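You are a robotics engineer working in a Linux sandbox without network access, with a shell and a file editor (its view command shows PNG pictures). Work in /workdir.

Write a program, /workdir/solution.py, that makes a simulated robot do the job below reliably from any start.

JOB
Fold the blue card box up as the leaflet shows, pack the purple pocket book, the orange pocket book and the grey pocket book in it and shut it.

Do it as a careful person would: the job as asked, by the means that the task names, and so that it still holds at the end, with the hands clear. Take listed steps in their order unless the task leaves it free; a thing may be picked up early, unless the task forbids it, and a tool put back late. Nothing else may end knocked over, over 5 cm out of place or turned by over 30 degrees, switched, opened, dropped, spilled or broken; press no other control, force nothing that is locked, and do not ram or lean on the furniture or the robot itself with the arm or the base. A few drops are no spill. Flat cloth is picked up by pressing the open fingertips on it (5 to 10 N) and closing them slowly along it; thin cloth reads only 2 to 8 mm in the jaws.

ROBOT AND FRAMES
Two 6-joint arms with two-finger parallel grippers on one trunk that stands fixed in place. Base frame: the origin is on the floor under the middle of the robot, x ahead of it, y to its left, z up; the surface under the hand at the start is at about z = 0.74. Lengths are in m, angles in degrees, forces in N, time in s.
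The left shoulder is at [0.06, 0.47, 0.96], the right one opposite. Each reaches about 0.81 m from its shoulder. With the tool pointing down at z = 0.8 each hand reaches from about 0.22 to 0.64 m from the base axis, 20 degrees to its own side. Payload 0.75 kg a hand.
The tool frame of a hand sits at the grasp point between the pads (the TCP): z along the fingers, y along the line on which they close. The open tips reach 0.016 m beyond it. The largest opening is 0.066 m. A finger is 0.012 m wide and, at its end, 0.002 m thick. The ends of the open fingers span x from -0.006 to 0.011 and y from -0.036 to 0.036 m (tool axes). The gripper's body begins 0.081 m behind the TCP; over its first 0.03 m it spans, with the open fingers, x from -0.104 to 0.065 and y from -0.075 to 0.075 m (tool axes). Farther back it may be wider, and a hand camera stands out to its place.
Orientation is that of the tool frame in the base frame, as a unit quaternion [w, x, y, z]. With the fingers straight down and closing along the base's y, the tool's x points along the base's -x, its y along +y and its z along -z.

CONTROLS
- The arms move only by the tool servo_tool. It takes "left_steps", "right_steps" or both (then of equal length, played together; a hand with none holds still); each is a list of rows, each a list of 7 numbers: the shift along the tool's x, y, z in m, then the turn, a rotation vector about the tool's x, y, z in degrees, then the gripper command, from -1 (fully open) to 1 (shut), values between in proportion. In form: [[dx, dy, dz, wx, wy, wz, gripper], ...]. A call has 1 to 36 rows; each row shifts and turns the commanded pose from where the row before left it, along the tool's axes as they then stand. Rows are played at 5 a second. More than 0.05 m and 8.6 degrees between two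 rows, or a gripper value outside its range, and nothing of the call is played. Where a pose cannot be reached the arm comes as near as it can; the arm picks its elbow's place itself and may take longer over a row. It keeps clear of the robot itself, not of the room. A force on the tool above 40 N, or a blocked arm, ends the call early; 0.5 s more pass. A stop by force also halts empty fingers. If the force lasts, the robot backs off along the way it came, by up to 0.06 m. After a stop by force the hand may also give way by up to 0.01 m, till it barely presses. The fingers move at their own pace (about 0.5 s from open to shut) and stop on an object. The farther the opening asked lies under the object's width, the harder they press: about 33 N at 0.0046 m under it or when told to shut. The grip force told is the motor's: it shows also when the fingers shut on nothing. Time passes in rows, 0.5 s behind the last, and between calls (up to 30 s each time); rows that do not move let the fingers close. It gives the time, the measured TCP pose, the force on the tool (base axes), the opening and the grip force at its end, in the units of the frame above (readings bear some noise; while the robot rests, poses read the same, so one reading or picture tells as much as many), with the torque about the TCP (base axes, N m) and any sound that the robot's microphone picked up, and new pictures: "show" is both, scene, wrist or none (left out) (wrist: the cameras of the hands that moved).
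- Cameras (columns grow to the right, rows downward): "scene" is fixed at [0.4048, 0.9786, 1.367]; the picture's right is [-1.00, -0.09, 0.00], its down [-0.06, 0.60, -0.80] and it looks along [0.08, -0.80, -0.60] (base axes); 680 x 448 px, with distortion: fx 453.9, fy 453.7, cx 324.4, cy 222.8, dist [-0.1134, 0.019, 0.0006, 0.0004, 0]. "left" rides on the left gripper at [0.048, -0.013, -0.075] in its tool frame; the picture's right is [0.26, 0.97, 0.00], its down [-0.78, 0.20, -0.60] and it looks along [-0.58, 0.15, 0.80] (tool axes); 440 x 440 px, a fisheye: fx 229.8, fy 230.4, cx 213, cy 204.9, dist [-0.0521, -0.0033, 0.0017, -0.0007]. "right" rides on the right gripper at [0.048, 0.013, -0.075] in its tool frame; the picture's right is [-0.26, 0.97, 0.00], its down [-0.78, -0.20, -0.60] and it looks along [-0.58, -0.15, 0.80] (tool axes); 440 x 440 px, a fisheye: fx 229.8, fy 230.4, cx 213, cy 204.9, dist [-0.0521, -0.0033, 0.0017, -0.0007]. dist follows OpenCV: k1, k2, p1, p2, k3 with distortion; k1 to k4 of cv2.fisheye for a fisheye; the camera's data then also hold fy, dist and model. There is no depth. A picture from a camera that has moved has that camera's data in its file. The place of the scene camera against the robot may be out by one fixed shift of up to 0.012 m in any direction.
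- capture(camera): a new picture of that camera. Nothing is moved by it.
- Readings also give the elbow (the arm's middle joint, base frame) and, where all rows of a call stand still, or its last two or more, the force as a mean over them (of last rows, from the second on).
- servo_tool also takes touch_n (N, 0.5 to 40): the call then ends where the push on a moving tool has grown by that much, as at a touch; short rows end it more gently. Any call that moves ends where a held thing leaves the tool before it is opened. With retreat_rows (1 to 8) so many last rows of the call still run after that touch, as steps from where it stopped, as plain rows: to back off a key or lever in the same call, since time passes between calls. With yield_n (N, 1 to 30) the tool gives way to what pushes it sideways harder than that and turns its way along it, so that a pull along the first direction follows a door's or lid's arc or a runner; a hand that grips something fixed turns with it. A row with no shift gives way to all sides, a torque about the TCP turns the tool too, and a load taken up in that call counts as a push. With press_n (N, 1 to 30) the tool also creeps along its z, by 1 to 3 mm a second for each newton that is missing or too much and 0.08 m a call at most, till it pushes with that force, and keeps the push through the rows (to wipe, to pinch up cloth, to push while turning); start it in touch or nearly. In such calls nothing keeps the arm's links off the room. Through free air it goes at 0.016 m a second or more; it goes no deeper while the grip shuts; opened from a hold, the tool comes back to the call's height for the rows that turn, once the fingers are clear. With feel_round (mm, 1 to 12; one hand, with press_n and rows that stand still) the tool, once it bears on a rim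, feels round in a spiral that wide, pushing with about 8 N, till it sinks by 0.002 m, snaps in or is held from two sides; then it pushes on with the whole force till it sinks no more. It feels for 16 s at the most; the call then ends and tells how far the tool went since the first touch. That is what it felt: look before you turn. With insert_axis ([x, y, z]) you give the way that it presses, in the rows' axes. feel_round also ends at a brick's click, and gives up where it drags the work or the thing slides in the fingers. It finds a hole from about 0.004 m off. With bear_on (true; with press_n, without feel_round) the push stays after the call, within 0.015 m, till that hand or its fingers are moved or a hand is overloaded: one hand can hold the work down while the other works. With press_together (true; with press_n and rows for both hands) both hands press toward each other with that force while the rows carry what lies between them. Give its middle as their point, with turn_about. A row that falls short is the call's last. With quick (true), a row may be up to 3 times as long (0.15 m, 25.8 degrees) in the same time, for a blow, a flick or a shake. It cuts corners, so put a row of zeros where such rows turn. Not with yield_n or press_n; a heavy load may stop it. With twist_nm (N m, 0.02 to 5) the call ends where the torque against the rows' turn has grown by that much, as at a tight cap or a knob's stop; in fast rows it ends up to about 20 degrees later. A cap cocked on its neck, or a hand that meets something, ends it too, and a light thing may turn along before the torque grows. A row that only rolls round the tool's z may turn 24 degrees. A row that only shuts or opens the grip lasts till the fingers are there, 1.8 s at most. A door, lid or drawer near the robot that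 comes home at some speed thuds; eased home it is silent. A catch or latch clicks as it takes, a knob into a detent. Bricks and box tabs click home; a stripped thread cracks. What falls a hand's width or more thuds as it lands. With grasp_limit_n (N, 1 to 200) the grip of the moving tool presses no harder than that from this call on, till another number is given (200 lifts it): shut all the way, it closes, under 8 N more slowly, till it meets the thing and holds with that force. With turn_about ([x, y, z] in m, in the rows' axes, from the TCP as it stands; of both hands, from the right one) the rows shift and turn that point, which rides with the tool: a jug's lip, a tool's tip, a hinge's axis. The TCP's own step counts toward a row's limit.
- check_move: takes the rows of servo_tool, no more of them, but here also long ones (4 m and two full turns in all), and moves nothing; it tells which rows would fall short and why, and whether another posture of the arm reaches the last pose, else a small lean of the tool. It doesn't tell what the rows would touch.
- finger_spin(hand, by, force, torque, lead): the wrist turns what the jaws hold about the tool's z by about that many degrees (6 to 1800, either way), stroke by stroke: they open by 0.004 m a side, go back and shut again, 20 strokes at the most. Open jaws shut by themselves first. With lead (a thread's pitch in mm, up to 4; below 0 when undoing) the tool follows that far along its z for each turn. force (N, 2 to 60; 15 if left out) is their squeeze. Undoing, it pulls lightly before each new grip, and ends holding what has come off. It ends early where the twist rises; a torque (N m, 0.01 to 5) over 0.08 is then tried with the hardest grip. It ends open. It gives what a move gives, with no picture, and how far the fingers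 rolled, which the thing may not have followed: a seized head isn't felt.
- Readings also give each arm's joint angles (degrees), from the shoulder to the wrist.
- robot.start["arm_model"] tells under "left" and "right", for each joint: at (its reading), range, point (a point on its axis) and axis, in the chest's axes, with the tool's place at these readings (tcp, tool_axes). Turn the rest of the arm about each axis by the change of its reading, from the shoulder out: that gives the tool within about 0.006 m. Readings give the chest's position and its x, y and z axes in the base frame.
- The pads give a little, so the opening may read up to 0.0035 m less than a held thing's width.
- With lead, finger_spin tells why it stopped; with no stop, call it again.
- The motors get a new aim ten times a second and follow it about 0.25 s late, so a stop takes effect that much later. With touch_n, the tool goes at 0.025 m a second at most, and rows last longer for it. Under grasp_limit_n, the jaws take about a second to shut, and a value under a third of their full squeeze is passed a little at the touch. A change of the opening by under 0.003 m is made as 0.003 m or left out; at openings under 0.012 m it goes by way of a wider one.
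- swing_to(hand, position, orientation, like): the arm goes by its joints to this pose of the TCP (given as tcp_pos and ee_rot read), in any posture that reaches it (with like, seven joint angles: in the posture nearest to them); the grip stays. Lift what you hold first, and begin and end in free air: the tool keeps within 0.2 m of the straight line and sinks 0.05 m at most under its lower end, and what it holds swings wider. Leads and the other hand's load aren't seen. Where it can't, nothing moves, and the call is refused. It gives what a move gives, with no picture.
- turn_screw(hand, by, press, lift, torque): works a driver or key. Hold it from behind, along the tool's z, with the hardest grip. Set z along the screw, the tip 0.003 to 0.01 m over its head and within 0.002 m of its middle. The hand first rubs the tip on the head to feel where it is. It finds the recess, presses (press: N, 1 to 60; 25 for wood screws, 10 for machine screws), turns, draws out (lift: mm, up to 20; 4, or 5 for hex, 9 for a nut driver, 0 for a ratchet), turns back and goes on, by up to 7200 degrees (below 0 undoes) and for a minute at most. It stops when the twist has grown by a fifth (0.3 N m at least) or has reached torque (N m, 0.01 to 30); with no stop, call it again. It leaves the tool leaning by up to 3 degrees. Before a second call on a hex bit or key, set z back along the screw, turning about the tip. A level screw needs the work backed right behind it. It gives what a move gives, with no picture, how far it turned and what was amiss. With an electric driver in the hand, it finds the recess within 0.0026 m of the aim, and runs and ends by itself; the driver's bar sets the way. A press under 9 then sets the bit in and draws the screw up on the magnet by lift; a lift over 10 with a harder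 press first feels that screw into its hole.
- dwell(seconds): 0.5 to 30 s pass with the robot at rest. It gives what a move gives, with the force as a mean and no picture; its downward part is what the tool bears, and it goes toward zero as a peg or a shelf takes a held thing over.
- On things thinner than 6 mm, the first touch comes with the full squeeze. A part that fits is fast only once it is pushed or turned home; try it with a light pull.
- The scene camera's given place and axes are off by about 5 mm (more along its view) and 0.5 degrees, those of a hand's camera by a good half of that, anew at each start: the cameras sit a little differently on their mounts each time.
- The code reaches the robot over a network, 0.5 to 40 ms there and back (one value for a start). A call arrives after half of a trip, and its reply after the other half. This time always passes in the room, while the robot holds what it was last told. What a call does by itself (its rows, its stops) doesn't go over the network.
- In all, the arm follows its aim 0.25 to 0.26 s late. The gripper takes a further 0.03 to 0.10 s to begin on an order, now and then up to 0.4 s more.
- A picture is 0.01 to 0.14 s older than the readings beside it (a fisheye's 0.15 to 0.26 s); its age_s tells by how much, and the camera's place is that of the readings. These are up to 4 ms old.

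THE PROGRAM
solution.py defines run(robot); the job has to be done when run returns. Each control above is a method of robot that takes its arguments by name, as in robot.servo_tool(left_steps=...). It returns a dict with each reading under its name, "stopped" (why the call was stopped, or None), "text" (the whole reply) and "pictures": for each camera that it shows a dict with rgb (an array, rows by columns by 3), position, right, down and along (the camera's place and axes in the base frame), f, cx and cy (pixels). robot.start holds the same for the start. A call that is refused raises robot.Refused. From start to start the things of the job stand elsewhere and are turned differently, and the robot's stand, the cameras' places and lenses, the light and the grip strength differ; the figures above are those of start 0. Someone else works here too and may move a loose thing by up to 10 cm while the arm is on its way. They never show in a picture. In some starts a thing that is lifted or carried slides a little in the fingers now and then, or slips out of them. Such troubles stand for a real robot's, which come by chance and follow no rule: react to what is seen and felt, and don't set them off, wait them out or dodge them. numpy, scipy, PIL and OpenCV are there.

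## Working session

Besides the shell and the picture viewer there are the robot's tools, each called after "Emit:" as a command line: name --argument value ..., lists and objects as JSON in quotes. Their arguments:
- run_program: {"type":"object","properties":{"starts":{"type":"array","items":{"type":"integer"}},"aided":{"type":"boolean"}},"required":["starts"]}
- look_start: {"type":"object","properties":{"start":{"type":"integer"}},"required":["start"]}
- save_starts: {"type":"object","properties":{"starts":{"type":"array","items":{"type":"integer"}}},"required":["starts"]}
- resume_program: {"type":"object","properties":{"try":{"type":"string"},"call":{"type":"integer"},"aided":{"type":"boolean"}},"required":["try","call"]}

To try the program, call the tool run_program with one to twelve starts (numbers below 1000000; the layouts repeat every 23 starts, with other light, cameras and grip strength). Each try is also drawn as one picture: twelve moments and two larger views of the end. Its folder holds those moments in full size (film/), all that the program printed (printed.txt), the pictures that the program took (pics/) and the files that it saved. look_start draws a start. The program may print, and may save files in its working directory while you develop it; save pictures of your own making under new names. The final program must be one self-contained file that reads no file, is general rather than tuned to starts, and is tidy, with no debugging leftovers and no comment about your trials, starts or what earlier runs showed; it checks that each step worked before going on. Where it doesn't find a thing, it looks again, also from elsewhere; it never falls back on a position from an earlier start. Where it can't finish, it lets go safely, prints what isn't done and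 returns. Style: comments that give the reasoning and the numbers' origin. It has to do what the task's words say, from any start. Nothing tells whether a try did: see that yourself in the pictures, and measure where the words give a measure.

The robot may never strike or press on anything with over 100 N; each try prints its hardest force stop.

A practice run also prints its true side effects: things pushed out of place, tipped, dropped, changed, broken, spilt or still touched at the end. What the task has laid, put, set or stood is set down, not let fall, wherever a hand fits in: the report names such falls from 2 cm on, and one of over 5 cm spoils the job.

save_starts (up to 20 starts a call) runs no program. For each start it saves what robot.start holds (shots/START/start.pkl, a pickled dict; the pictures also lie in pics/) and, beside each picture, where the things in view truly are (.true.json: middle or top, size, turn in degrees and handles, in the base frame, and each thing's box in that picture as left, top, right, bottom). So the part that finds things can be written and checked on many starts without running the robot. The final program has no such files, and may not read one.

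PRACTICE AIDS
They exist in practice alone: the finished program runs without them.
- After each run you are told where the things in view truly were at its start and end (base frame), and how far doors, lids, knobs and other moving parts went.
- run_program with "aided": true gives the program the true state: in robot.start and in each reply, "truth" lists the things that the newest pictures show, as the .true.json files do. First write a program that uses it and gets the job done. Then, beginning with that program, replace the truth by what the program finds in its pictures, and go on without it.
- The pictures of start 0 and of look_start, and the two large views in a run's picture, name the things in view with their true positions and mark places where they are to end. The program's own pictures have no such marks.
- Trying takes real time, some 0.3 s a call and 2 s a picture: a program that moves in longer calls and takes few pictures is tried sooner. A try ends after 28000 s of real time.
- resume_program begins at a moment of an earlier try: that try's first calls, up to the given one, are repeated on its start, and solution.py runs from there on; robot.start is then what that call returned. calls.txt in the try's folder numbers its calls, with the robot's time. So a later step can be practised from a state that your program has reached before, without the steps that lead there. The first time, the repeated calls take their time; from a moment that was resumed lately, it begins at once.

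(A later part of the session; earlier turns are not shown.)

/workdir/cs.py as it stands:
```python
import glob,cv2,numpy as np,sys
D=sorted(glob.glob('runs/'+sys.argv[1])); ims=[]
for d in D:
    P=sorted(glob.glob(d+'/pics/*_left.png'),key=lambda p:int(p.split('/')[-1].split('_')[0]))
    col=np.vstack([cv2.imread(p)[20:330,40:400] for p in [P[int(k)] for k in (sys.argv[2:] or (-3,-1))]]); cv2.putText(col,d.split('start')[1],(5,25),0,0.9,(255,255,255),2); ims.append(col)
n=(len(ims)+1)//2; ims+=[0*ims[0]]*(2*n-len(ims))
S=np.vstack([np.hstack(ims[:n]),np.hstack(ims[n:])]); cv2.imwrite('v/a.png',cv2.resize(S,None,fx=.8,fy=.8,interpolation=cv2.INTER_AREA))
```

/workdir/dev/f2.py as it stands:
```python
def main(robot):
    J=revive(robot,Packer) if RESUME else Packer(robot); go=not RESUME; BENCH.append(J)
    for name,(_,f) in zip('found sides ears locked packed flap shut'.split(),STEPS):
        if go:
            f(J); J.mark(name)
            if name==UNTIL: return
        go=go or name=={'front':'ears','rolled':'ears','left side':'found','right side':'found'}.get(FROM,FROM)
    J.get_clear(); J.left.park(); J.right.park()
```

Emit:
run_program --starts '[198,199,200,201,202,203,204,205,206,207,208]'

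```text
start 198: the program ran to its end; ended at 1677 s after 945 calls; force stops 0; side effects: none; picture: runs/130_start198/film.png
truly, at the start (base frame, m): blue card box middle [0.425, 0.301, 0.741], turned 73.0 degrees; purple pocket book middle [0.338, 0.038, 0.748], turned 99.0 degrees; blue card box inside top [0.424, 0.301, 0.743], turned 73.0 degrees; orange pocket book middle [0.564, -0.091, 0.748], turned -144.0 degrees; grey pocket book middle [0.414, -0.266, 0.748], turned 4.0 degrees; blue card box left side middle [0.388, 0.176, 0.741], turned to 0.0 degrees (shut 90.0, open 0.0); letter i block middle [0.303, -0.101, 0.752], turned -78.0 degrees; blue card box left back ear middle [0.304, 0.201, 0.741], turned to 0.0 degrees (shut 90.0, open 0.0); blue card box left front ear middle [0.474, 0.15, 0.741], turned to -0.0 degrees (shut 90.0, open 0.0); blue card box back wall middle [0.341, 0.326, 0.741], turned to -0.0 degrees (shut 90.0, open 0.0); blue card box left lid wing middle [0.224, 0.236, 0.741], turned to 0.0 degrees (shut 90.0, open 0.0); blue card box front wall middle [0.51, 0.276, 0.741], turned to -0.0 degrees (shut 90.0, open 0.0); letter r block middle [0.551, -0.236, 0.752], turned -86.0 degrees; blue card box wall top middle [0.536, 0.268, 0.741], turned to -0.0 degrees (shut 90.0, open 0.0); blue card box inner wall middle [0.562, 0.26, 0.741], turned to -0.0 degrees (shut 90.0, open 0.0); blue card box lid middle [0.261, 0.35, 0.741], turned to -0.0 degrees (shut 90.0, open 0.0)
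truly, at the end (base frame, m): blue card box left lid wing middle [0.332, 0.339, 0.769], turned to 89.6 degrees (shut 90.0, open 0.0); blue card box left side middle [0.326, 0.343, 0.766], turned to 90.0 degrees (shut 90.0, open 0.0); blue card box wall top middle [0.282, 0.229, 0.789], turned to 93.8 degrees (shut 90.0, open 0.0); blue card box lid middle [0.349, 0.239, 0.787], turned to 95.0 degrees (shut 90.0, open 0.0); blue card box inner wall middle [0.285, 0.229, 0.766], turned to 85.4 degrees (shut 90.0, open 0.0); blue card box lid flap middle [0.29, 0.23, 0.765], turned to 84.7 degrees (shut 90.0, open 0.0); blue card box front wall middle [0.278, 0.228, 0.766], turned to 89.4 degrees (shut 90.0, open 0.0); blue card box back wall middle [0.406, 0.247, 0.766], turned to 87.5 degrees (shut 90.0, open 0.0); blue card box right side middle [0.358, 0.133, 0.766], turned to 90.7 degrees (shut 90.0, open 0.0)
truly, parts that move: blue card box left side turns from 90 (shut) to 0 (open) degrees: 0 at the start, 0 to 152.6 on the way, 90 at the end; blue card box left back ear turns from 90 (shut) to 0 (open) degrees: 0 at the start, -44.5 to 152.7 on the way, 89.4 at the end; blue card box left front ear turns from 90 (shut) to 0 (open) degrees: -0 at the start, -44.1 to 150 on the way, 89.6 at the end; blue card box back wall turns from 90 (shut) to 0 (open) degrees: -0 at the start, -0.7 to 90.5 on the way, 87.5 at the end; blue card box left lid wing turns from 90 (shut) to 0 (open) degrees: 0 at the start, 0 to 157 on the way, 89.6 at the end; blue card box front wall turns from 90 (shut) to 0 (open) degrees: -0 at the start, -0 to 90.5 on the way, 89.4 at the end; blue card box wall top turns from 90 (shut) to 0 (open) degrees: -0 at the start, -0 to 141.3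 on the way, 93.8 at the end; blue card box inner wall turns from 90 (shut) to 0 (open) degrees: -0 at the start, -1.1 to 109.3 on the way, 85.4 at the end

start 199: the program ran to its end; ended at 1967 s after 1188 calls; force stops 0; side effects: none; picture: runs/130_start199/film.png
truly, at the start (base frame, m): blue card box middle [0.377, 0.317, 0.741], turned -68.0 degrees; purple pocket book middle [0.536, -0.058, 0.748], turned -52.0 degrees; blue card box inside top [0.378, 0.318, 0.743], turned -68.0 degrees; orange pocket book middle [0.344, -0.131, 0.748], turned -32.0 degrees; grey pocket book middle [0.377, 0.072, 0.748], turned -61.0 degrees; letter i block middle [0.295, -0.025, 0.752], turned -82.0 degrees; blue card box right side middle [0.425, 0.196, 0.741], turned to 0.0 degrees (shut 90.0, open 0.0); blue card box back wall middle [0.459, 0.35, 0.741], turned to -0.0 degrees (shut 90.0, open 0.0); blue card box front wall middle [0.295, 0.284, 0.741], turned to -0.0 degrees (shut 90.0, open 0.0); blue card box right back ear middle [0.507, 0.228, 0.741], turned to 0.0 degrees (shut 90.0, open 0.0); blue card box right front ear middle [0.342, 0.163, 0.741], turned to -0.0 degrees (shut 90.0, open 0.0); blue card box wall top middle [0.269, 0.274, 0.741], turned to -0.0 degrees (shut 90.0, open 0.0); blue card box inner wall middle [0.244, 0.264, 0.741], turned to -0.0 degrees (shut 90.0, open 0.0); blue card box left side middle [0.328, 0.439, 0.741], turned to 0.0 degrees (shut 90.0, open 0.0); blue card box lid middle [0.536, 0.381, 0.741], turned to -0.0 degrees (shut 90.0, open 0.0); blue card box right lid wing middle [0.583, 0.27, 0.741], turned to 0.0 degrees (shut 90.0, open 0.0)
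truly, at the end (base frame, m): blue card box inside top [0.337, 0.211, 0.743], turned -72.0 degrees; blue card box left lid wing middle [0.308, 0.31, 0.77], turned to 89.5 degrees (shut 90.0, open 0.0); blue card box left side middle [0.302, 0.312, 0.766], turned to 90.0 degrees (shut 90.0, open 0.0); blue card box lid middle [0.342, 0.213, 0.788], turned to 93.9 degrees (shut 90.0, open 0.0); blue card box wall top middle [0.277, 0.192, 0.789], turned to 94.1 degrees (shut 90.0, open 0.0); blue card box back wall middle [0.397, 0.231, 0.766], turned to 87.4 degrees (shut 90.0, open 0.0); blue card box lid flap middle [0.285, 0.195, 0.767], turned to 85.5 degrees (shut 90.0, open 0.0); blue card box inner wall middle [0.28, 0.193, 0.765], turned to 85.3 degrees (shut 90.0, open 0.0); blue card box front wall middle [0.274, 0.191, 0.766], turned to 89.4 degrees (shut 90.0, open 0.0); iron type frame middle [0.592, -0.328, 0.75], turned -91.0 degrees
truly, parts that move: blue card box right side turns from 90 (shut) to 0 (open) degrees: 0 at the start, 0 to 158.5 on the way, 89.8 at the end; blue card box back wall turns from 90 (shut) to 0 (open) degrees: -0 at the start, -0.6 to 90.5 on the way, 87.4 at the end; blue card box front wall turns from 90 (shut) to 0 (open) degrees: -0 at the start, -1 to 90.6 on the way, 89.4 at the end; blue card box right back ear turns from 90 (shut) to 0 (open) degrees: 0 at the start, -70.5 to 151.5 on the way, 89.4 at the end; blue card box right front ear turns from 90 (shut) to 0 (open) degrees: -0 at the start, -70.6 to 151.5 on the way, 89.6 at the end; blue card box wall top turns from 90 (shut) to 0 (open) degrees: -0 at the start, -0 to 138.4 on the way, 94.1 at the end; blue card box inner wall turns from 90 (shut) to 0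 (open) degrees: -0 at the start, -1.1 to 110 on the way, 85.3 at the end; blue card box left side turns from 90 (shut) to 0 (open) degrees: 0 at the start, 0 to 155.1 on the way, 90 at the end

start 200: the program ran to its end; ended at 1234 s after 727 calls; force stops 1, the hardest at 42 N; side effects: none; picture: runs/130_start200/film.png
truly, at the start (base frame, m): blue card box middle [0.428, 0.298, 0.741], turned -71.0 degrees; purple pocket book middle [0.341, 0.031, 0.748], turned 13.0 degrees; blue card box inside top [0.43, 0.299, 0.743], turned -71.0 degrees; orange pocket book middle [0.505, 0.063, 0.748], turned -110.0 degrees; grey pocket book middle [0.333, -0.239, 0.748], turned -87.0 degrees; letter i block middle [0.279, -0.06, 0.752], turned -82.0 degrees; blue card box right front ear middle [0.384, 0.146, 0.741], turned to -0.0 degrees (shut 90.0, open 0.0); blue card box front wall middle [0.344, 0.27, 0.741], turned to -0.0 degrees (shut 90.0, open 0.0); blue card box back wall middle [0.512, 0.326, 0.741], turned to -0.0 degrees (shut 90.0, open 0.0); blue card box left side middle [0.386, 0.422, 0.741], turned to 0.0 degrees (shut 90.0, open 0.0); blue card box wall top middle [0.318, 0.262, 0.741], turned to -0.0 degrees (shut 90.0, open 0.0); blue card box left front ear middle [0.301, 0.393, 0.741], turned to -0.0 degrees (shut 90.0, open 0.0); blue card box left back ear middle [0.47, 0.45, 0.741], turned to 0.0 degrees (shut 90.0, open 0.0); blue card box inner wall middle [0.293, 0.253, 0.741], turned to -0.0 degrees (shut 90.0, open 0.0); letter r block middle [0.517, -0.214, 0.752], turned -90.0 degrees; blue card box right side middle [0.47, 0.174, 0.741], turned to 0.0 degrees (shut 90.0, open 0.0)
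truly, at the end (base frame, m): blue card box middle [0.411, 0.22, 0.742], turned -98.0 degrees; purple pocket book middle [0.341, 0.031, 0.748], turned 13.0 degrees; blue card box inside top [0.412, 0.22, 0.743], turned -98.0 degrees; orange pocket book middle [0.351, -0.093, 0.748], turned 150.0 degrees; grey pocket book middle [0.333, -0.239, 0.748], turned -87.0 degrees; blue card box left front ear middle [0.366, 0.322, 0.777], turned to 95.0 degrees (shut 90.0, open 0.0); blue card box left side middle [0.427, 0.338, 0.762], turned to 57.2 degrees (shut 90.0, open 0.0); blue card box wall top middle [0.319, 0.232, 0.779], turned to 109.0 degrees (shut 90.0, open 0.0); blue card box inner wall middle [0.337, 0.23, 0.762], turned to 72.1 degrees (shut 90.0, open 0.0); blue card box front wall middle [0.332, 0.231, 0.76], turned to 49.4 degrees (shut 90.0, open 0.0); blue card box left back ear middle [0.486, 0.308, 0.776], turned to 85.7 degrees (shut 90.0, open 0.0); iron type frame middle [0.574, -0.365, 0.75], turned -91.0 degrees; blue card box right front ear middle [0.354, 0.143, 0.768], turned to 121.4 degrees (shut 90.0, open 0.0); letter r block middle [0.517, -0.214, 0.752], turned -90.0 degrees
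truly, parts that move: blue card box right front ear turns from 90 (shut) to 0 (open) degrees: -0 at the start, -40.8 to 153.7 on the way, 121.4 at the end; blue card box front wall turns from 90 (shut) to 0 (open) degrees: -0 at the start, -0.1 to 94.3 on the way, 49.4 at the end; blue card box back wall turns from 90 (shut) to 0 (open) degrees: -0 at the start, -0.8 to 1.7 on the way, 0 at the end; blue card box left side turns from 90 (shut) to 0 (open) degrees: 0 at the start, -0.1 to 156.5 on the way, 57.2 at the end; blue card box wall top turns from 90 (shut) to 0 (open) degrees: -0 at the start, -0 to 155.2 on the way, 109 at the end; blue card box left front ear turns from 90 (shut) to 0 (open) degrees: -0 at the start, -64.6 to 149.2 on the way, 95 at the end; blue card box left back ear turns from 90 (shut) to 0 (open) degrees: 0 at the start, -64.5 to 149.1 on the way, 85.7 at the end; blue card box inner wall turns from 90 (shut) to 0 (open) degrees: -0 at the start, -1.1 to 91.6 on the way, 72.1 at the end
Gave up: the front wall does not lock. Not done: roll and lock the front wall, pack the books, fold the lid's wings and flap, shut the lid.

start 201: the program ran to its end; ended at 1815 s after 1073 calls; force stops 0; side effects: none; picture: runs/130_start201/film.png
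truly, at the start (base frame, m): blue card box middle [0.417, 0.372, 0.741], turned -91.0 degrees; purple pocket book middle [0.361, 0.101, 0.748], turned -139.0 degrees; blue card box inside top [0.418, 0.372, 0.743], turned -91.0 degrees; orange pocket book middle [0.441, -0.141, 0.748], turned -100.0 degrees; grey pocket book middle [0.461, 0.009, 0.748], turned -170.0 degrees; letter i block middle [0.307, -0.075, 0.752], turned -76.0 degrees; blue card box right front ear middle [0.325, 0.243, 0.741], turned to -0.0 degrees (shut 90.0, open 0.0); blue card box back wall middle [0.505, 0.371, 0.741], turned to -0.0 degrees (shut 90.0, open 0.0); blue card box left side middle [0.419, 0.503, 0.741], turned to 0.0 degrees (shut 90.0, open 0.0); blue card box left back ear middle [0.506, 0.501, 0.741], turned to 0.0 degrees (shut 90.0, open 0.0); blue card box front wall middle [0.328, 0.374, 0.741], turned to -0.0 degrees (shut 90.0, open 0.0); blue card box right side middle [0.415, 0.242, 0.741], turned to 0.0 degrees (shut 90.0, open 0.0); blue card box wall top middle [0.301, 0.374, 0.741], turned to -0.0 degrees (shut 90.0, open 0.0); blue card box left front ear middle [0.329, 0.504, 0.741], turned to -0.0 degrees (shut 90.0, open 0.0); blue card box lid middle [0.588, 0.37, 0.741], turned to -0.0 degrees (shut 90.0, open 0.0); blue card box inner wall middle [0.274, 0.374, 0.741], turned to -0.0 degrees (shut 90.0, open 0.0)
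truly, at the end (base frame, m): blue card box inside top [0.339, 0.231, 0.743], turned -80.0 degrees; blue card box left lid wing middle [0.324, 0.333, 0.771], turned to 88.2 degrees (shut 90.0, open 0.0); blue card box left side middle [0.318, 0.336, 0.766], turned to 90.5 degrees (shut 90.0, open 0.0); blue card box lid middle [0.344, 0.232, 0.788], turned to 93.6 degrees (shut 90.0, open 0.0); blue card box wall top middle [0.278, 0.22, 0.789], turned to 94.8 degrees (shut 90.0, open 0.0); blue card box lid flap middle [0.286, 0.222, 0.768], turned to 85.8 degrees (shut 90.0, open 0.0); blue card box inner wall middle [0.281, 0.221, 0.765], turned to 84.5 degrees (shut 90.0, open 0.0); blue card box front wall middle [0.274, 0.22, 0.766], turned to 89.4 degrees (shut 90.0, open 0.0); blue card box back wall middle [0.402, 0.243, 0.766], turned to 87.4 degrees (shut 90.0, open 0.0); blue card box right side middle [0.357, 0.127, 0.766], turned to 91.5 degrees (shut 90.0, open 0.0)
truly, parts that move: blue card box right front ear turns from 90 (shut) to 0 (open) degrees: -0 at the start, -69.4 to 151.4 on the way, 89.6 at the end; blue card box back wall turns from 90 (shut) to 0 (open) degrees: -0 at the start, -0.6 to 90.5 on the way, 87.4 at the end; blue card box left side turns from 90 (shut) to 0 (open) degrees: 0 at the start, 0 to 156 on the way, 90.5 at the end; blue card box left back ear turns from 90 (shut) to 0 (open) degrees: 0 at the start, -62.4 to 151.4 on the way, 89.4 at the end; blue card box front wall turns from 90 (shut) to 0 (open) degrees: -0 at the start, -0.1 to 90.1 on the way, 89.4 at the end; blue card box right side turns from 90 (shut) to 0 (open) degrees: 0 at the start, 0 to 158.1 on the way, 91.5 at the end; blue card box wall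 top turns from 90 (shut) to 0 (open) degrees: -0 at the start, -0 to 141 on the way, 94.8 at the end; blue card box left front ear turns from 90 (shut) to 0 (open) degrees: -0 at the start, -62.5 to 151.1 on the way, 89.6 at the end

start 202: the program ran to its end; ended at 1937 s after 1117 calls; force stops 0; side effects: none; picture: runs/130_start202/film.png
truly, at the start (base frame, m): blue card box middle [0.409, 0.296, 0.741], turned -115.0 degrees; purple pocket book middle [0.482, 0.013, 0.748], turned 72.0 degrees; blue card box inside top [0.41, 0.295, 0.743], turned -115.0 degrees; orange pocket book middle [0.461, -0.087, 0.748], turned -134.0 degrees; grey pocket book middle [0.306, -0.133, 0.748], turned -102.0 degrees; letter i block middle [0.272, -0.043, 0.752], turned -84.0 degrees; blue card box back wall middle [0.489, 0.258, 0.741], turned to -0.0 degrees (shut 90.0, open 0.0); blue card box left side middle [0.464, 0.414, 0.741], turned to 0.0 degrees (shut 90.0, open 0.0); blue card box front wall middle [0.329, 0.333, 0.741], turned to -0.0 degrees (shut 90.0, open 0.0); blue card box left back ear middle [0.544, 0.376, 0.741], turned to 0.0 degrees (shut 90.0, open 0.0); blue card box wall top middle [0.304, 0.345, 0.741], turned to -0.0 degrees (shut 90.0, open 0.0); blue card box left front ear middle [0.383, 0.452, 0.741], turned to -0.0 degrees (shut 90.0, open 0.0); blue card box inner wall middle [0.28, 0.356, 0.741], turned to -0.0 degrees (shut 90.0, open 0.0); blue card box lid middle [0.564, 0.223, 0.741], turned to -0.0 degrees (shut 90.0, open 0.0); blue card box right side middle [0.353, 0.177, 0.741], turned to 0.0 degrees (shut 90.0, open 0.0); blue card box right back ear middle [0.432, 0.14, 0.741], turned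 to 0.0 degrees (shut 90.0, open 0.0)
truly, at the end (base frame, m): blue card box inside top [0.334, 0.224, 0.743], turned -75.0 degrees; blue card box left lid wing middle [0.311, 0.324, 0.77], turned to 89.6 degrees (shut 90.0, open 0.0); blue card box left side middle [0.305, 0.326, 0.766], turned to 90.9 degrees (shut 90.0, open 0.0); blue card box lid middle [0.34, 0.226, 0.788], turned to 93.8 degrees (shut 90.0, open 0.0); blue card box wall top middle [0.274, 0.208, 0.789], turned to 94.9 degrees (shut 90.0, open 0.0); blue card box lid flap middle [0.282, 0.21, 0.767], turned to 85.8 degrees (shut 90.0, open 0.0); blue card box back wall middle [0.396, 0.241, 0.766], turned to 87.4 degrees (shut 90.0, open 0.0); blue card box inner wall middle [0.277, 0.209, 0.765], turned to 84.3 degrees (shut 90.0, open 0.0); blue card box front wall middle [0.271, 0.207, 0.766], turned to 89.4 degrees (shut 90.0, open 0.0); iron type frame middle [0.555, -0.359, 0.75], turned -93.0 degrees; letter r block middle [0.503, -0.206, 0.752], turned -92.0 degrees
truly, parts that move: blue card box back wall turns from 90 (shut) to 0 (open) degrees: -0 at the start, -0.6 to 90.5 on the way, 87.4 at the end; blue card box left side turns from 90 (shut) to 0 (open) degrees: 0 at the start, 0 to 158.5 on the way, 90.9 at the end; blue card box front wall turns from 90 (shut) to 0 (open) degrees: -0 at the start, -0.1 to 90.5 on the way, 89.4 at the end; blue card box left back ear turns from 90 (shut) to 0 (open) degrees: 0 at the start, -70.9 to 151.8 on the way, 89.5 at the end; blue card box wall top turns from 90 (shut) to 0 (open) degrees: -0 at the start, -0 to 140.7 on the way, 94.9 at the end; blue card box left front ear turns from 90 (shut) to 0 (open) degrees: -0 at the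 start, -71 to 150.9 on the way, 89.6 at the end; blue card box inner wall turns from 90 (shut) to 0 (open) degrees: -0 at the start, -1.3 to 109.4 on the way, 84.3 at the end; blue card box lid turns from 90 (shut) to 0 (open) degrees: -0 at the start, -0.1 to 93.8 on the way, 93.8 at the end

start 203: the program ran to its end; ended at 1966 s after 1116 calls; force stops 0; side effects: none; picture: runs/130_start203/film.png
truly, at the start (base frame, m): blue card box middle [0.387, 0.118, 0.741], turned -48.0 degrees; purple pocket book middle [0.559, -0.207, 0.748], turned -47.0 degrees; blue card box inside top [0.389, 0.119, 0.743], turned -48.0 degrees; orange pocket book middle [0.555, -0.081, 0.748], turned -122.0 degrees; grey pocket book middle [0.438, -0.147, 0.748], turned -170.0 degrees; blue card box front wall middle [0.322, 0.059, 0.741], turned to -0.0 degrees (shut 90.0, open 0.0); blue card box wall top middle [0.301, 0.041, 0.741], turned to -0.0 degrees (shut 90.0, open 0.0); blue card box inner wall middle [0.281, 0.023, 0.741], turned to -0.0 degrees (shut 90.0, open 0.0); blue card box left side middle [0.3, 0.215, 0.741], turned to 0.0 degrees (shut 90.0, open 0.0); blue card box left front ear middle [0.233, 0.155, 0.741], turned to -0.0 degrees (shut 90.0, open 0.0); blue card box back wall middle [0.453, 0.177, 0.741], turned to -0.0 degrees (shut 90.0, open 0.0); blue card box right side middle [0.475, 0.021, 0.741], turned to 0.0 degrees (shut 90.0, open 0.0); blue card box right front ear middle [0.407, -0.039, 0.741], turned to -0.0 degrees (shut 90.0, open 0.0); blue card box left back ear middle [0.365, 0.274, 0.741], turned to 0.0 degrees (shut 90.0, open 0.0); letter i block middle [0.324, -0.253, 0.752], turned -74.0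 degrees; blue card box right back ear middle [0.54, 0.079, 0.741], turned to 0.0 degrees (shut 90.0, open 0.0)
truly, at the end (base frame, m): blue card box inside top [0.34, 0.172, 0.743], turned -68.0 degrees; blue card box left lid wing middle [0.304, 0.266, 0.769], turned to 93.7 degrees (shut 90.0, open 0.0); blue card box left side middle [0.298, 0.27, 0.766], turned to 90.8 degrees (shut 90.0, open 0.0); letter i block middle [0.324, -0.253, 0.752], turned -74.0 degrees; blue card box lid middle [0.345, 0.174, 0.787], turned to 94.6 degrees (shut 90.0, open 0.0); blue card box back wall middle [0.398, 0.196, 0.766], turned to 87.5 degrees (shut 90.0, open 0.0); blue card box wall top middle [0.282, 0.148, 0.789], turned to 94.9 degrees (shut 90.0, open 0.0); blue card box inner wall middle [0.285, 0.15, 0.765], turned to 84.9 degrees (shut 90.0, open 0.0); blue card box front wall middle [0.278, 0.147, 0.766], turned to 89.5 degrees (shut 90.0, open 0.0); letter r block middle [0.58, -0.374, 0.752], turned -82.0 degrees
truly, parts that move: blue card box front wall turns from 90 (shut) to 0 (open) degrees: -0 at the start, -0.1 to 90.5 on the way, 89.5 at the end; blue card box wall top turns from 90 (shut) to 0 (open) degrees: -0 at the start, -0 to 141.9 on the way, 94.9 at the end; blue card box inner wall turns from 90 (shut) to 0 (open) degrees: -0 at the start, -1.1 to 110.1 on the way, 84.9 at the end; blue card box left side turns from 90 (shut) to 0 (open) degrees: 0 at the start, -0.1 to 155.8 on the way, 90.8 at the end; blue card box left front ear turns from 90 (shut) to 0 (open) degrees: -0 at the start, -62.3 to 149.6 on the way, 89.6 at the end; blue card box back wall turns from 90 (shut) to 0 (open) degrees: -0 at the start, -0.7 to 90.5 on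 the way, 87.5 at the end; blue card box right side turns from 90 (shut) to 0 (open) degrees: 0 at the start, 0 to 158 on the way, 89.8 at the end; blue card box right front ear turns from 90 (shut) to 0 (open) degrees: -0 at the start, -69.2 to 152.4 on the way, 89.6 at the end

start 204: the program ran to its end; ended at 1648 s after 937 calls; force stops 0; side effects: none; picture: runs/130_start204/film.png
truly, at the start (base frame, m): blue card box middle [0.443, 0.271, 0.741], turned -84.0 degrees; purple pocket book middle [0.506, 0.022, 0.748], turned 116.0 degrees; blue card box inside top [0.444, 0.271, 0.743], turned -84.0 degrees; orange pocket book middle [0.348, -0.025, 0.748], turned 118.0 degrees; grey pocket book middle [0.581, -0.19, 0.748], turned 175.0 degrees; blue card box front wall middle [0.355, 0.262, 0.741], turned to -0.0 degrees (shut 90.0, open 0.0); blue card box wall top middle [0.327, 0.259, 0.741], turned to -0.0 degrees (shut 90.0, open 0.0); blue card box inner wall middle [0.301, 0.256, 0.741], turned to -0.0 degrees (shut 90.0, open 0.0); letter i block middle [0.338, -0.141, 0.752], turned -76.0 degrees; blue card box left front ear middle [0.339, 0.391, 0.741], turned to -0.0 degrees (shut 90.0, open 0.0); blue card box left side middle [0.429, 0.401, 0.741], turned to 0.0 degrees (shut 90.0, open 0.0); blue card box right front ear middle [0.367, 0.132, 0.741], turned to -0.0 degrees (shut 90.0, open 0.0); blue card box back wall middle [0.53, 0.28, 0.741], turned to -0.0 degrees (shut 90.0, open 0.0); blue card box right side middle [0.456, 0.141, 0.741], turned to 0.0 degrees (shut 90.0, open 0.0); blue card box left back ear middle [0.516, 0.41, 0.741], turned to 0.0 degrees (shut 90.0, open 0.0); blue card box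 right back ear middle [0.543, 0.15, 0.741], turned to 0.0 degrees (shut 90.0, open 0.0)
truly, at the end (base frame, m): blue card box inside top [0.337, 0.226, 0.743], turned -79.0 degrees; blue card box left lid wing middle [0.32, 0.327, 0.77], turned to 91.0 degrees (shut 90.0, open 0.0); blue card box left side middle [0.314, 0.33, 0.766], turned to 90.7 degrees (shut 90.0, open 0.0); blue card box lid middle [0.342, 0.227, 0.788], turned to 94.0 degrees (shut 90.0, open 0.0); blue card box wall top middle [0.275, 0.214, 0.789], turned to 94.5 degrees (shut 90.0, open 0.0); blue card box lid flap middle [0.283, 0.216, 0.767], turned to 85.7 degrees (shut 90.0, open 0.0); blue card box inner wall middle [0.279, 0.215, 0.765], turned to 84.6 degrees (shut 90.0, open 0.0); blue card box front wall middle [0.272, 0.213, 0.766], turned to 89.4 degrees (shut 90.0, open 0.0); blue card box back wall middle [0.399, 0.239, 0.766], turned to 87.5 degrees (shut 90.0, open 0.0); letter i block middle [0.338, -0.141, 0.752], turned -76.0 degrees; blue card box right lid wing middle [0.36, 0.126, 0.77], turned to 88.4 degrees (shut 90.0, open 0.0); blue card box right side middle [0.356, 0.122, 0.766], turned to 90.9 degrees (shut 90.0, open 0.0)
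truly, parts that move: blue card box front wall turns from 90 (shut) to 0 (open) degrees: -0 at the start, -0.1 to 90.5 on the way, 89.4 at the end; blue card box wall top turns from 90 (shut) to 0 (open) degrees: -0 at the start, -0 to 137.9 on the way, 94.5 at the end; blue card box inner wall turns from 90 (shut) to 0 (open) degrees: -0 at the start, -1.2 to 109.5 on the way, 84.6 at the end; blue card box left front ear turns from 90 (shut) to 0 (open) degrees: -0 at the start, -63.3 to 151.4 on the way, 89.6 at the end; blue card box left side turns from 90 (shut) to 0 (open) degrees: 0 at the start, 0 to 156.2 on the way, 90.7 at the end; blue card box right front ear turns from 90 (shut) to 0 (open) degrees: -0 at the start, -71.4 to 151.4 on the way, 89.6 at the end; blue card box back wall turns from 90 (shut) to 0 (open) degrees: -0 at the start, -0.8 to 90.5 on the way, 87.5 at the end; blue card box right side turns from 90 (shut) to 0 (open) degrees: 0 at the start, 0 to 158.7 on the way, 90.9 at the end

start 205: the program ran to its end; ended at 1732 s after 994 calls; force stops 0; side effects: none; picture: runs/130_start205/film.png
truly, at the start (base frame, m): blue card box middle [0.499, 0.335, 0.741], turned 107.0 degrees; purple pocket book middle [0.458, -0.039, 0.748], turned 88.0 degrees; blue card box inside top [0.497, 0.335, 0.743], turned 107.0 degrees; orange pocket book middle [0.578, 0.107, 0.748], turned 177.0 degrees; grey pocket book middle [0.358, -0.144, 0.748], turned 144.0 degrees; letter i block middle [0.282, 0.028, 0.752], turned -88.0 degrees; blue card box lid middle [0.335, 0.286, 0.741], turned to 0.0 degrees (shut 90.0, open 0.0); blue card box right lid wing middle [0.297, 0.399, 0.741], turned to 0.0 degrees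 (shut 90.0, open 0.0); blue card box back wall middle [0.414, 0.31, 0.741], turned to -0.0 degrees (shut 90.0, open 0.0); blue card box lid flap middle [0.259, 0.263, 0.741], turned to 0.0 degrees (shut 90.0, open 0.0); blue card box right back ear middle [0.377, 0.435, 0.741], turned to 0.0 degrees (shut 90.0, open 0.0); blue card box left lid wing middle [0.367, 0.17, 0.741], turned to 0.0 degrees (shut 90.0, open 0.0); blue card box right side middle [0.461, 0.46, 0.741], turned to 0.0 degrees (shut 90.0, open 0.0); blue card box left back ear middle [0.452, 0.185, 0.741], turned to 0.0 degrees (shut 90.0, open 0.0); letter r block middle [0.503, -0.149, 0.752], turned -96.0 degrees; blue card box left side middle [0.536, 0.21, 0.741], turned to 0.0 degrees (shut 90.0, open 0.0)
truly, at the end (base frame, m): blue card box inside top [0.352, 0.222, 0.743], turned -72.0 degrees; blue card box left lid wing middle [0.323, 0.32, 0.77], turned to 91.1 degrees (shut 90.0, open 0.0); blue card box left side middle [0.317, 0.322, 0.766], turned to 91.5 degrees (shut 90.0, open 0.0); blue card box lid middle [0.357, 0.224, 0.788], turned to 93.7 degrees (shut 90.0, open 0.0); blue card box wall top middle [0.292, 0.203, 0.789], turned to 94.8 degrees (shut 90.0, open 0.0); blue card box back wall middle [0.412, 0.242, 0.766], turned to 87.4 degrees (shut 90.0, open 0.0); blue card box lid flap middle [0.3, 0.205, 0.767], turned to 85.9 degrees (shut 90.0, open 0.0); blue card box inner wall middle [0.296, 0.204, 0.765], turned to 84.3 degrees (shut 90.0, open 0.0); blue card box front wall middle [0.289, 0.202, 0.766], turned to 89.4 degrees (shut 90.0, open 0.0); iron type frame middle [0.546, -0.305, 0.75], turned -97.0 degrees
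truly, parts that move: blue card box lid turns from 90 (shut) to 0 (open) degrees: 0 at the start, -0.1 to 93.7 on the way, 93.7 at the end; blue card box right lid wing turns from 90 (shut) to 0 (open) degrees: 0 at the start, 0 to 157 on the way, 89.5 at the end; blue card box back wall turns from 90 (shut) to 0 (open) degrees: -0 at the start, -0.7 to 90.5 on the way, 87.4 at the end; blue card box lid flap turns from 90 (shut) to 0 (open) degrees: 0 at the start, 0 to 107.1 on the way, 85.9 at the end; blue card box right back ear turns from 90 (shut) to 0 (open) degrees: 0 at the start, -68 to 150.2 on the way, 89.5 at the end; blue card box left lid wing turns from 90 (shut) to 0 (open) degrees: 0 at the start, 0 to 158.9 on the way, 91.1 at the end; blue card box right side turns from 90 (shut) to 0 (open) degrees: 0 at the start, 0 to 157.6 on the way, 91 at the end; blue card box left back ear turns from 90 (shut) to 0 (open) degrees: 0 at the start, -72.1 to 152.9 on the way, 89.5 at the end

start 206: the program ran to its end; ended at 1888 s after 1112 calls; force stops 0; side effects: none; picture: runs/130_start206/film.png
truly, at the start (base frame, m): blue card box middle [0.397, 0.185, 0.741], turned -86.0 degrees; purple pocket book middle [0.469, -0.091, 0.748], turned -103.0 degrees; blue card box inside top [0.398, 0.185, 0.743], turned -86.0 degrees; orange pocket book middle [0.344, -0.14, 0.748], turned 75.0 degrees; grey pocket book middle [0.592, -0.212, 0.748], turned -157.0 degrees; blue card box front wall middle [0.308, 0.179, 0.741], turned to -0.0 degrees (shut 90.0, open 0.0); blue card box wall top middle [0.281, 0.178, 0.741], turned to -0.0 degrees (shut 90.0, open 0.0); blue card box right front ear middle [0.315, 0.049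, 0.741], turned to -0.0 degrees (shut 90.0, open 0.0); blue card box inner wall middle [0.254, 0.176, 0.741], turned to -0.0 degrees (shut 90.0, open 0.0); blue card box right side middle [0.405, 0.055, 0.741], turned to 0.0 degrees (shut 90.0, open 0.0); letter i block middle [0.262, -0.199, 0.752], turned -87.0 degrees; blue card box back wall middle [0.485, 0.191, 0.741], turned to -0.0 degrees (shut 90.0, open 0.0); blue card box right back ear middle [0.492, 0.06, 0.741], turned to 0.0 degrees (shut 90.0, open 0.0); blue card box left front ear middle [0.298, 0.31, 0.741], turned to -0.0 degrees (shut 90.0, open 0.0); blue card box left side middle [0.388, 0.315, 0.741], turned to 0.0 degrees (shut 90.0, open 0.0); blue card box left back ear middle [0.476, 0.321, 0.741], turned to 0.0 degrees (shut 90.0, open 0.0)
truly, at the end (base frame, m): blue card box middle [0.347, 0.213, 0.741], turned -71.0 degrees; blue card box inside top [0.349, 0.214, 0.743], turned -71.0 degrees; blue card box left lid wing middle [0.319, 0.312, 0.77], turned to 89.7 degrees (shut 90.0, open 0.0); blue card box left side middle [0.313, 0.314, 0.766], turned to 90.2 degrees (shut 90.0, open 0.0); letter r block middle [0.485, -0.374, 0.752], turned -95.0 degrees; blue card box lid middle [0.354, 0.216, 0.788], turned to 93.9 degrees (shut 90.0, open 0.0); blue card box wall top middle [0.289, 0.194, 0.789], turned to 94.8 degrees (shut 90.0, open 0.0); iron type frame middle [0.529, -0.529, 0.75], turned -96.0 degrees; blue card box back wall middle [0.409, 0.234, 0.766], turned to 87.4 degrees (shut 90.0, open 0.0); blue card box lid flap middle [0.297, 0.196, 0.767], turned to 85.6 degrees (shut 90.0, open 0.0); blue card box inner wall middle [0.293, 0.195, 0.765], turned to 84.4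 degrees (shut 90.0, open 0.0); blue card box front wall middle [0.286, 0.193, 0.766], turned to 89.5 degrees (shut 90.0, open 0.0); letter i block middle [0.262, -0.199, 0.752], turned -87.0 degrees; star block middle [0.554, -0.381, 0.752], turned -94.0 degrees
truly, parts that move: blue card box front wall turns from 90 (shut) to 0 (open) degrees: -0 at the start, -0.1 to 90.5 on the way, 89.5 at the end; blue card box wall top turns from 90 (shut) to 0 (open) degrees: -0 at the start, -0 to 143.3 on the way, 94.8 at the end; blue card box right front ear turns from 90 (shut) to 0 (open) degrees: -0 at the start, -69.9 to 152 on the way, 89.6 at the end; blue card box inner wall turns from 90 (shut) to 0 (open) degrees: -0 at the start, -1.1 to 110.1 on the way, 84.4 at the end; blue card box right side turns from 90 (shut) to 0 (open) degrees: 0 at the start, 0 to 158.4 on the way, 90.4 at the end; blue card box back wall turns from 90 (shut) to 0 (open) degrees: -0 at the start, -0.8 to 90.5 on the way, 87.4 at the end; blue card box right back ear turns from 90 (shut) to 0 (open) degrees: 0 at the start, -69.8 to 150.6 on the way, 89.4 at the end; blue card box left front ear turns from 90 (shut) to 0 (open) degrees: -0 at the start, -68.3 to 150.6 on the way, 89.6 at the end

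start 207: the program ran to its end; ended at 1576 s after 899 calls; force stops 0; side effects: none; picture: runs/130_start207/film.png
truly, at the start (base frame, m): blue card box middle [0.435, 0.379, 0.741], turned -69.0 degrees; purple pocket book middle [0.607, 0.123, 0.748], turned 177.0 degrees; blue card box inside top [0.437, 0.38, 0.743], turned -69.0 degrees; orange pocket book middle [0.441, 0.113, 0.748], turned -138.0 degrees; grey pocket book middle [0.369, -0.145, 0.748], turned 179.0 degrees; letter i block middle [0.288, -0.001, 0.752], turned -83.0 degrees; blue card box front wall middle [0.353, 0.348, 0.741], turned to -0.0 degrees (shut 90.0, open 0.0); blue card box wall top middle [0.327, 0.338, 0.741], turned to -0.0 degrees (shut 90.0, open 0.0); blue card box inner wall middle [0.302, 0.329, 0.741], turned to -0.0 degrees (shut 90.0, open 0.0); blue card box right front ear middle [0.398, 0.225, 0.741], turned to -0.0 degrees (shut 90.0, open 0.0); blue card box left front ear middle [0.304, 0.469, 0.741], turned to -0.0 degrees (shut 90.0, open 0.0); blue card box right side middle [0.482, 0.257, 0.741], turned to 0.0 degrees (shut 90.0, open 0.0); blue card box left side middle [0.388, 0.502, 0.741], turned to 0.0 degrees (shut 90.0, open 0.0); blue card box back wall middle [0.518, 0.411, 0.741], turned to -0.0 degrees (shut 90.0, open 0.0); blue card box right back ear middle [0.564, 0.289, 0.741], turned to 0.0 degrees (shut 90.0, open 0.0); letter r block middle [0.521, -0.162, 0.752], turned -91.0 degrees
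truly, at the end (base frame, m): blue card box inside top [0.347, 0.229, 0.743], turned -75.0 degrees; blue card box left lid wing middle [0.324, 0.329, 0.769], turned to 90.8 degrees (shut 90.0, open 0.0); blue card box left side middle [0.318, 0.332, 0.766], turned to 91.0 degrees (shut 90.0, open 0.0); blue card box lid middle [0.352, 0.231, 0.787], turned to 94.7 degrees (shut 90.0, open 0.0); blue card box wall top middle [0.286, 0.213, 0.789], turned to 94.6 degrees (shut 90.0, open 0.0); blue card box lid flap middle [0.294, 0.215, 0.765], turned to 84.6 degrees (shut 90.0, open 0.0); blue card box inner wall middle [0.29, 0.214, 0.765], turned to 84.9 degrees (shut 90.0, open 0.0); blue card box front wall middle [0.283, 0.213, 0.766], turned to 89.4 degrees (shut 90.0, open 0.0); blue card box back wall middle [0.408, 0.245, 0.766], turned to 87.5 degrees (shut 90.0, open 0.0); iron type frame middle [0.574, -0.314, 0.75], turned -92.0 degrees; blue card box right side middle [0.372, 0.126, 0.766], turned to 89.8 degrees (shut 90.0, open 0.0)
truly, parts that move: blue card box front wall turns from 90 (shut) to 0 (open) degrees: -0 at the start, -0.2 to 90.6 on the way, 89.4 at the end; blue card box wall top turns from 90 (shut) to 0 (open) degrees: -0 at the start, -0 to 146.5 on the way, 94.6 at the end; blue card box inner wall turns from 90 (shut) to 0 (open) degrees: -0 at the start, -1 to 110 on the way, 84.9 at the end; blue card box right front ear turns from 90 (shut) to 0 (open) degrees: -0 at the start, -65.3 to 152.2 on the way, 89.6 at the end; blue card box left front ear turns from 90 (shut) to 0 (open) degrees: -0 at the start, -68.3 to 149.8 on the way, 89.6 at the end; blue card box right side turns from 90 (shut) to 0 (open) degrees: 0 at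 the start, 0 to 157 on the way, 89.8 at the end; blue card box left side turns from 90 (shut) to 0 (open) degrees: 0 at the start, 0 to 157.7 on the way, 91 at the end; blue card box back wall turns from 90 (shut) to 0 (open) degrees: -0 at the start, -0.8 to 90.5 on the way, 87.5 at the end

start 208: the program ran to its end; ended at 1739 s after 1019 calls; force stops 0; side effects: none; picture: runs/130_start208/film.png
truly, at the start (base frame, m): blue card box middle [0.404, 0.332, 0.741], turned -99.0 degrees; purple pocket book middle [0.639, 0.091, 0.748], turned -102.0 degrees; blue card box inside top [0.406, 0.332, 0.743], turned -99.0 degrees; orange pocket book middle [0.553, -0.004, 0.748], turned 118.0 degrees; grey pocket book middle [0.328, -0.136, 0.748], turned 23.0 degrees; letter i block middle [0.315, -0.02, 0.752], turned -81.0 degrees; blue card box back wall middle [0.491, 0.318, 0.741], turned to -0.0 degrees (shut 90.0, open 0.0); blue card box front wall middle [0.317, 0.346, 0.741], turned to -0.0 degrees (shut 90.0, open 0.0); blue card box right side middle [0.383, 0.203, 0.741], turned to 0.0 degrees (shut 90.0, open 0.0); letter r block middle [0.554, -0.171, 0.752], turned -89.0 degrees; blue card box wall top middle [0.29, 0.351, 0.741], turned to -0.0 degrees (shut 90.0, open 0.0); blue card box right back ear middle [0.47, 0.19, 0.741], turned to 0.0 degrees (shut 90.0, open 0.0); blue card box right front ear middle [0.295, 0.218, 0.741], turned to -0.0 degrees (shut 90.0, open 0.0); blue card box left side middle [0.425, 0.461, 0.741], turned to 0.0 degrees (shut 90.0, open 0.0); blue card box inner wall middle [0.263, 0.355, 0.741], turned to -0.0 degrees (shut 90.0, open 0.0); blue card box lid middle [0.573, 0.305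, 0.741], turned to -0.0 degrees (shut 90.0, open 0.0)
truly, at the end (base frame, m): blue card box inside top [0.339, 0.238, 0.743], turned -77.0 degrees; blue card box left lid wing middle [0.318, 0.337, 0.77], turned to 93.8 degrees (shut 90.0, open 0.0); blue card box left side middle [0.312, 0.341, 0.766], turned to 91.0 degrees (shut 90.0, open 0.0); blue card box lid middle [0.344, 0.239, 0.788], turned to 94.3 degrees (shut 90.0, open 0.0); blue card box wall top middle [0.278, 0.223, 0.789], turned to 94.9 degrees (shut 90.0, open 0.0); blue card box lid flap middle [0.286, 0.225, 0.766], turned to 85.3 degrees (shut 90.0, open 0.0); blue card box inner wall middle [0.281, 0.224, 0.765], turned to 84.2 degrees (shut 90.0, open 0.0); blue card box back wall middle [0.4, 0.253, 0.766], turned to 87.5 degrees (shut 90.0, open 0.0); blue card box front wall middle [0.275, 0.223, 0.766], turned to 89.4 degrees (shut 90.0, open 0.0); blue card box right side middle [0.362, 0.134, 0.766], turned to 90.3 degrees (shut 90.0, open 0.0)
truly, parts that move: blue card box back wall turns from 90 (shut) to 0 (open) degrees: -0 at the start, -0.6 to 90.5 on the way, 87.5 at the end; blue card box front wall turns from 90 (shut) to 0 (open) degrees: -0 at the start, -0.1 to 90.5 on the way, 89.4 at the end; blue card box right side turns from 90 (shut) to 0 (open) degrees: 0 at the start, 0 to 158.6 on the way, 90.3 at the end; blue card box wall top turns from 90 (shut) to 0 (open) degrees: -0 at the start, -0 to 137.6 on the way, 94.9 at the end; blue card box right back ear turns from 90 (shut) to 0 (open) degrees: 0 at the start, -70.9 to 150.9 on the way, 89.4 at the end; blue card box right front ear turns from 90 (shut) to 0 (open) degrees: -0 at the start, -71 to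 150.4 on the way, 89.6 at the end; blue card box left side turns from 90 (shut) to 0 (open) degrees: 0 at the start, 0 to 155.7 on the way, 91 at the end; blue card box inner wall turns from 90 (shut) to 0 (open) degrees: -0 at the start, -1.1 to 108.4 on the way, 84.2 at the end
```

```bash
cd /workdir; cmp solution.py v/final_g.py; cp -r src v/src_ctx19g; for d in runs/130_*; do echo "$d: $(head -c 120 $d/printed.txt)"; done; python3 cs.py '130*'; pgrep -af mock.py | cut -c1-60; grep -E " c[0-9]{3,} " v/m2.txt | cut -c1-60; (ulimit -v 2000000; timeout -s INT 60 python3 mock.py dev/f2.py 8049 2>&1 | tail -22 | cut -c1-200)
```

```text
runs/130_start198: 
runs/130_start199: 
runs/130_start200: Gave up: the front wall does not lock. Not done: roll and lock the front wall, pack the books, fold the lid's wings and 
runs/130_start201: 
runs/130_start202: 
runs/130_start203: 
runs/130_start204: 
runs/130_start205: 
runs/130_start206: 
runs/130_start207: 
runs/130_start208: 
8053 1371s c1979 ove lef ove rig rig >366,177,-86 rig lef le
8049 1381s c6 >437,269,-74 ove lef >454,263,-76 ove rig rig >425,294,-61 rig lef lef ear ove ove >371,226,-96 MOV cal >387,221,-96 loc >389,251,-105 cal cal cal car cal pac >354,299,-106 ove ove >381,
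```

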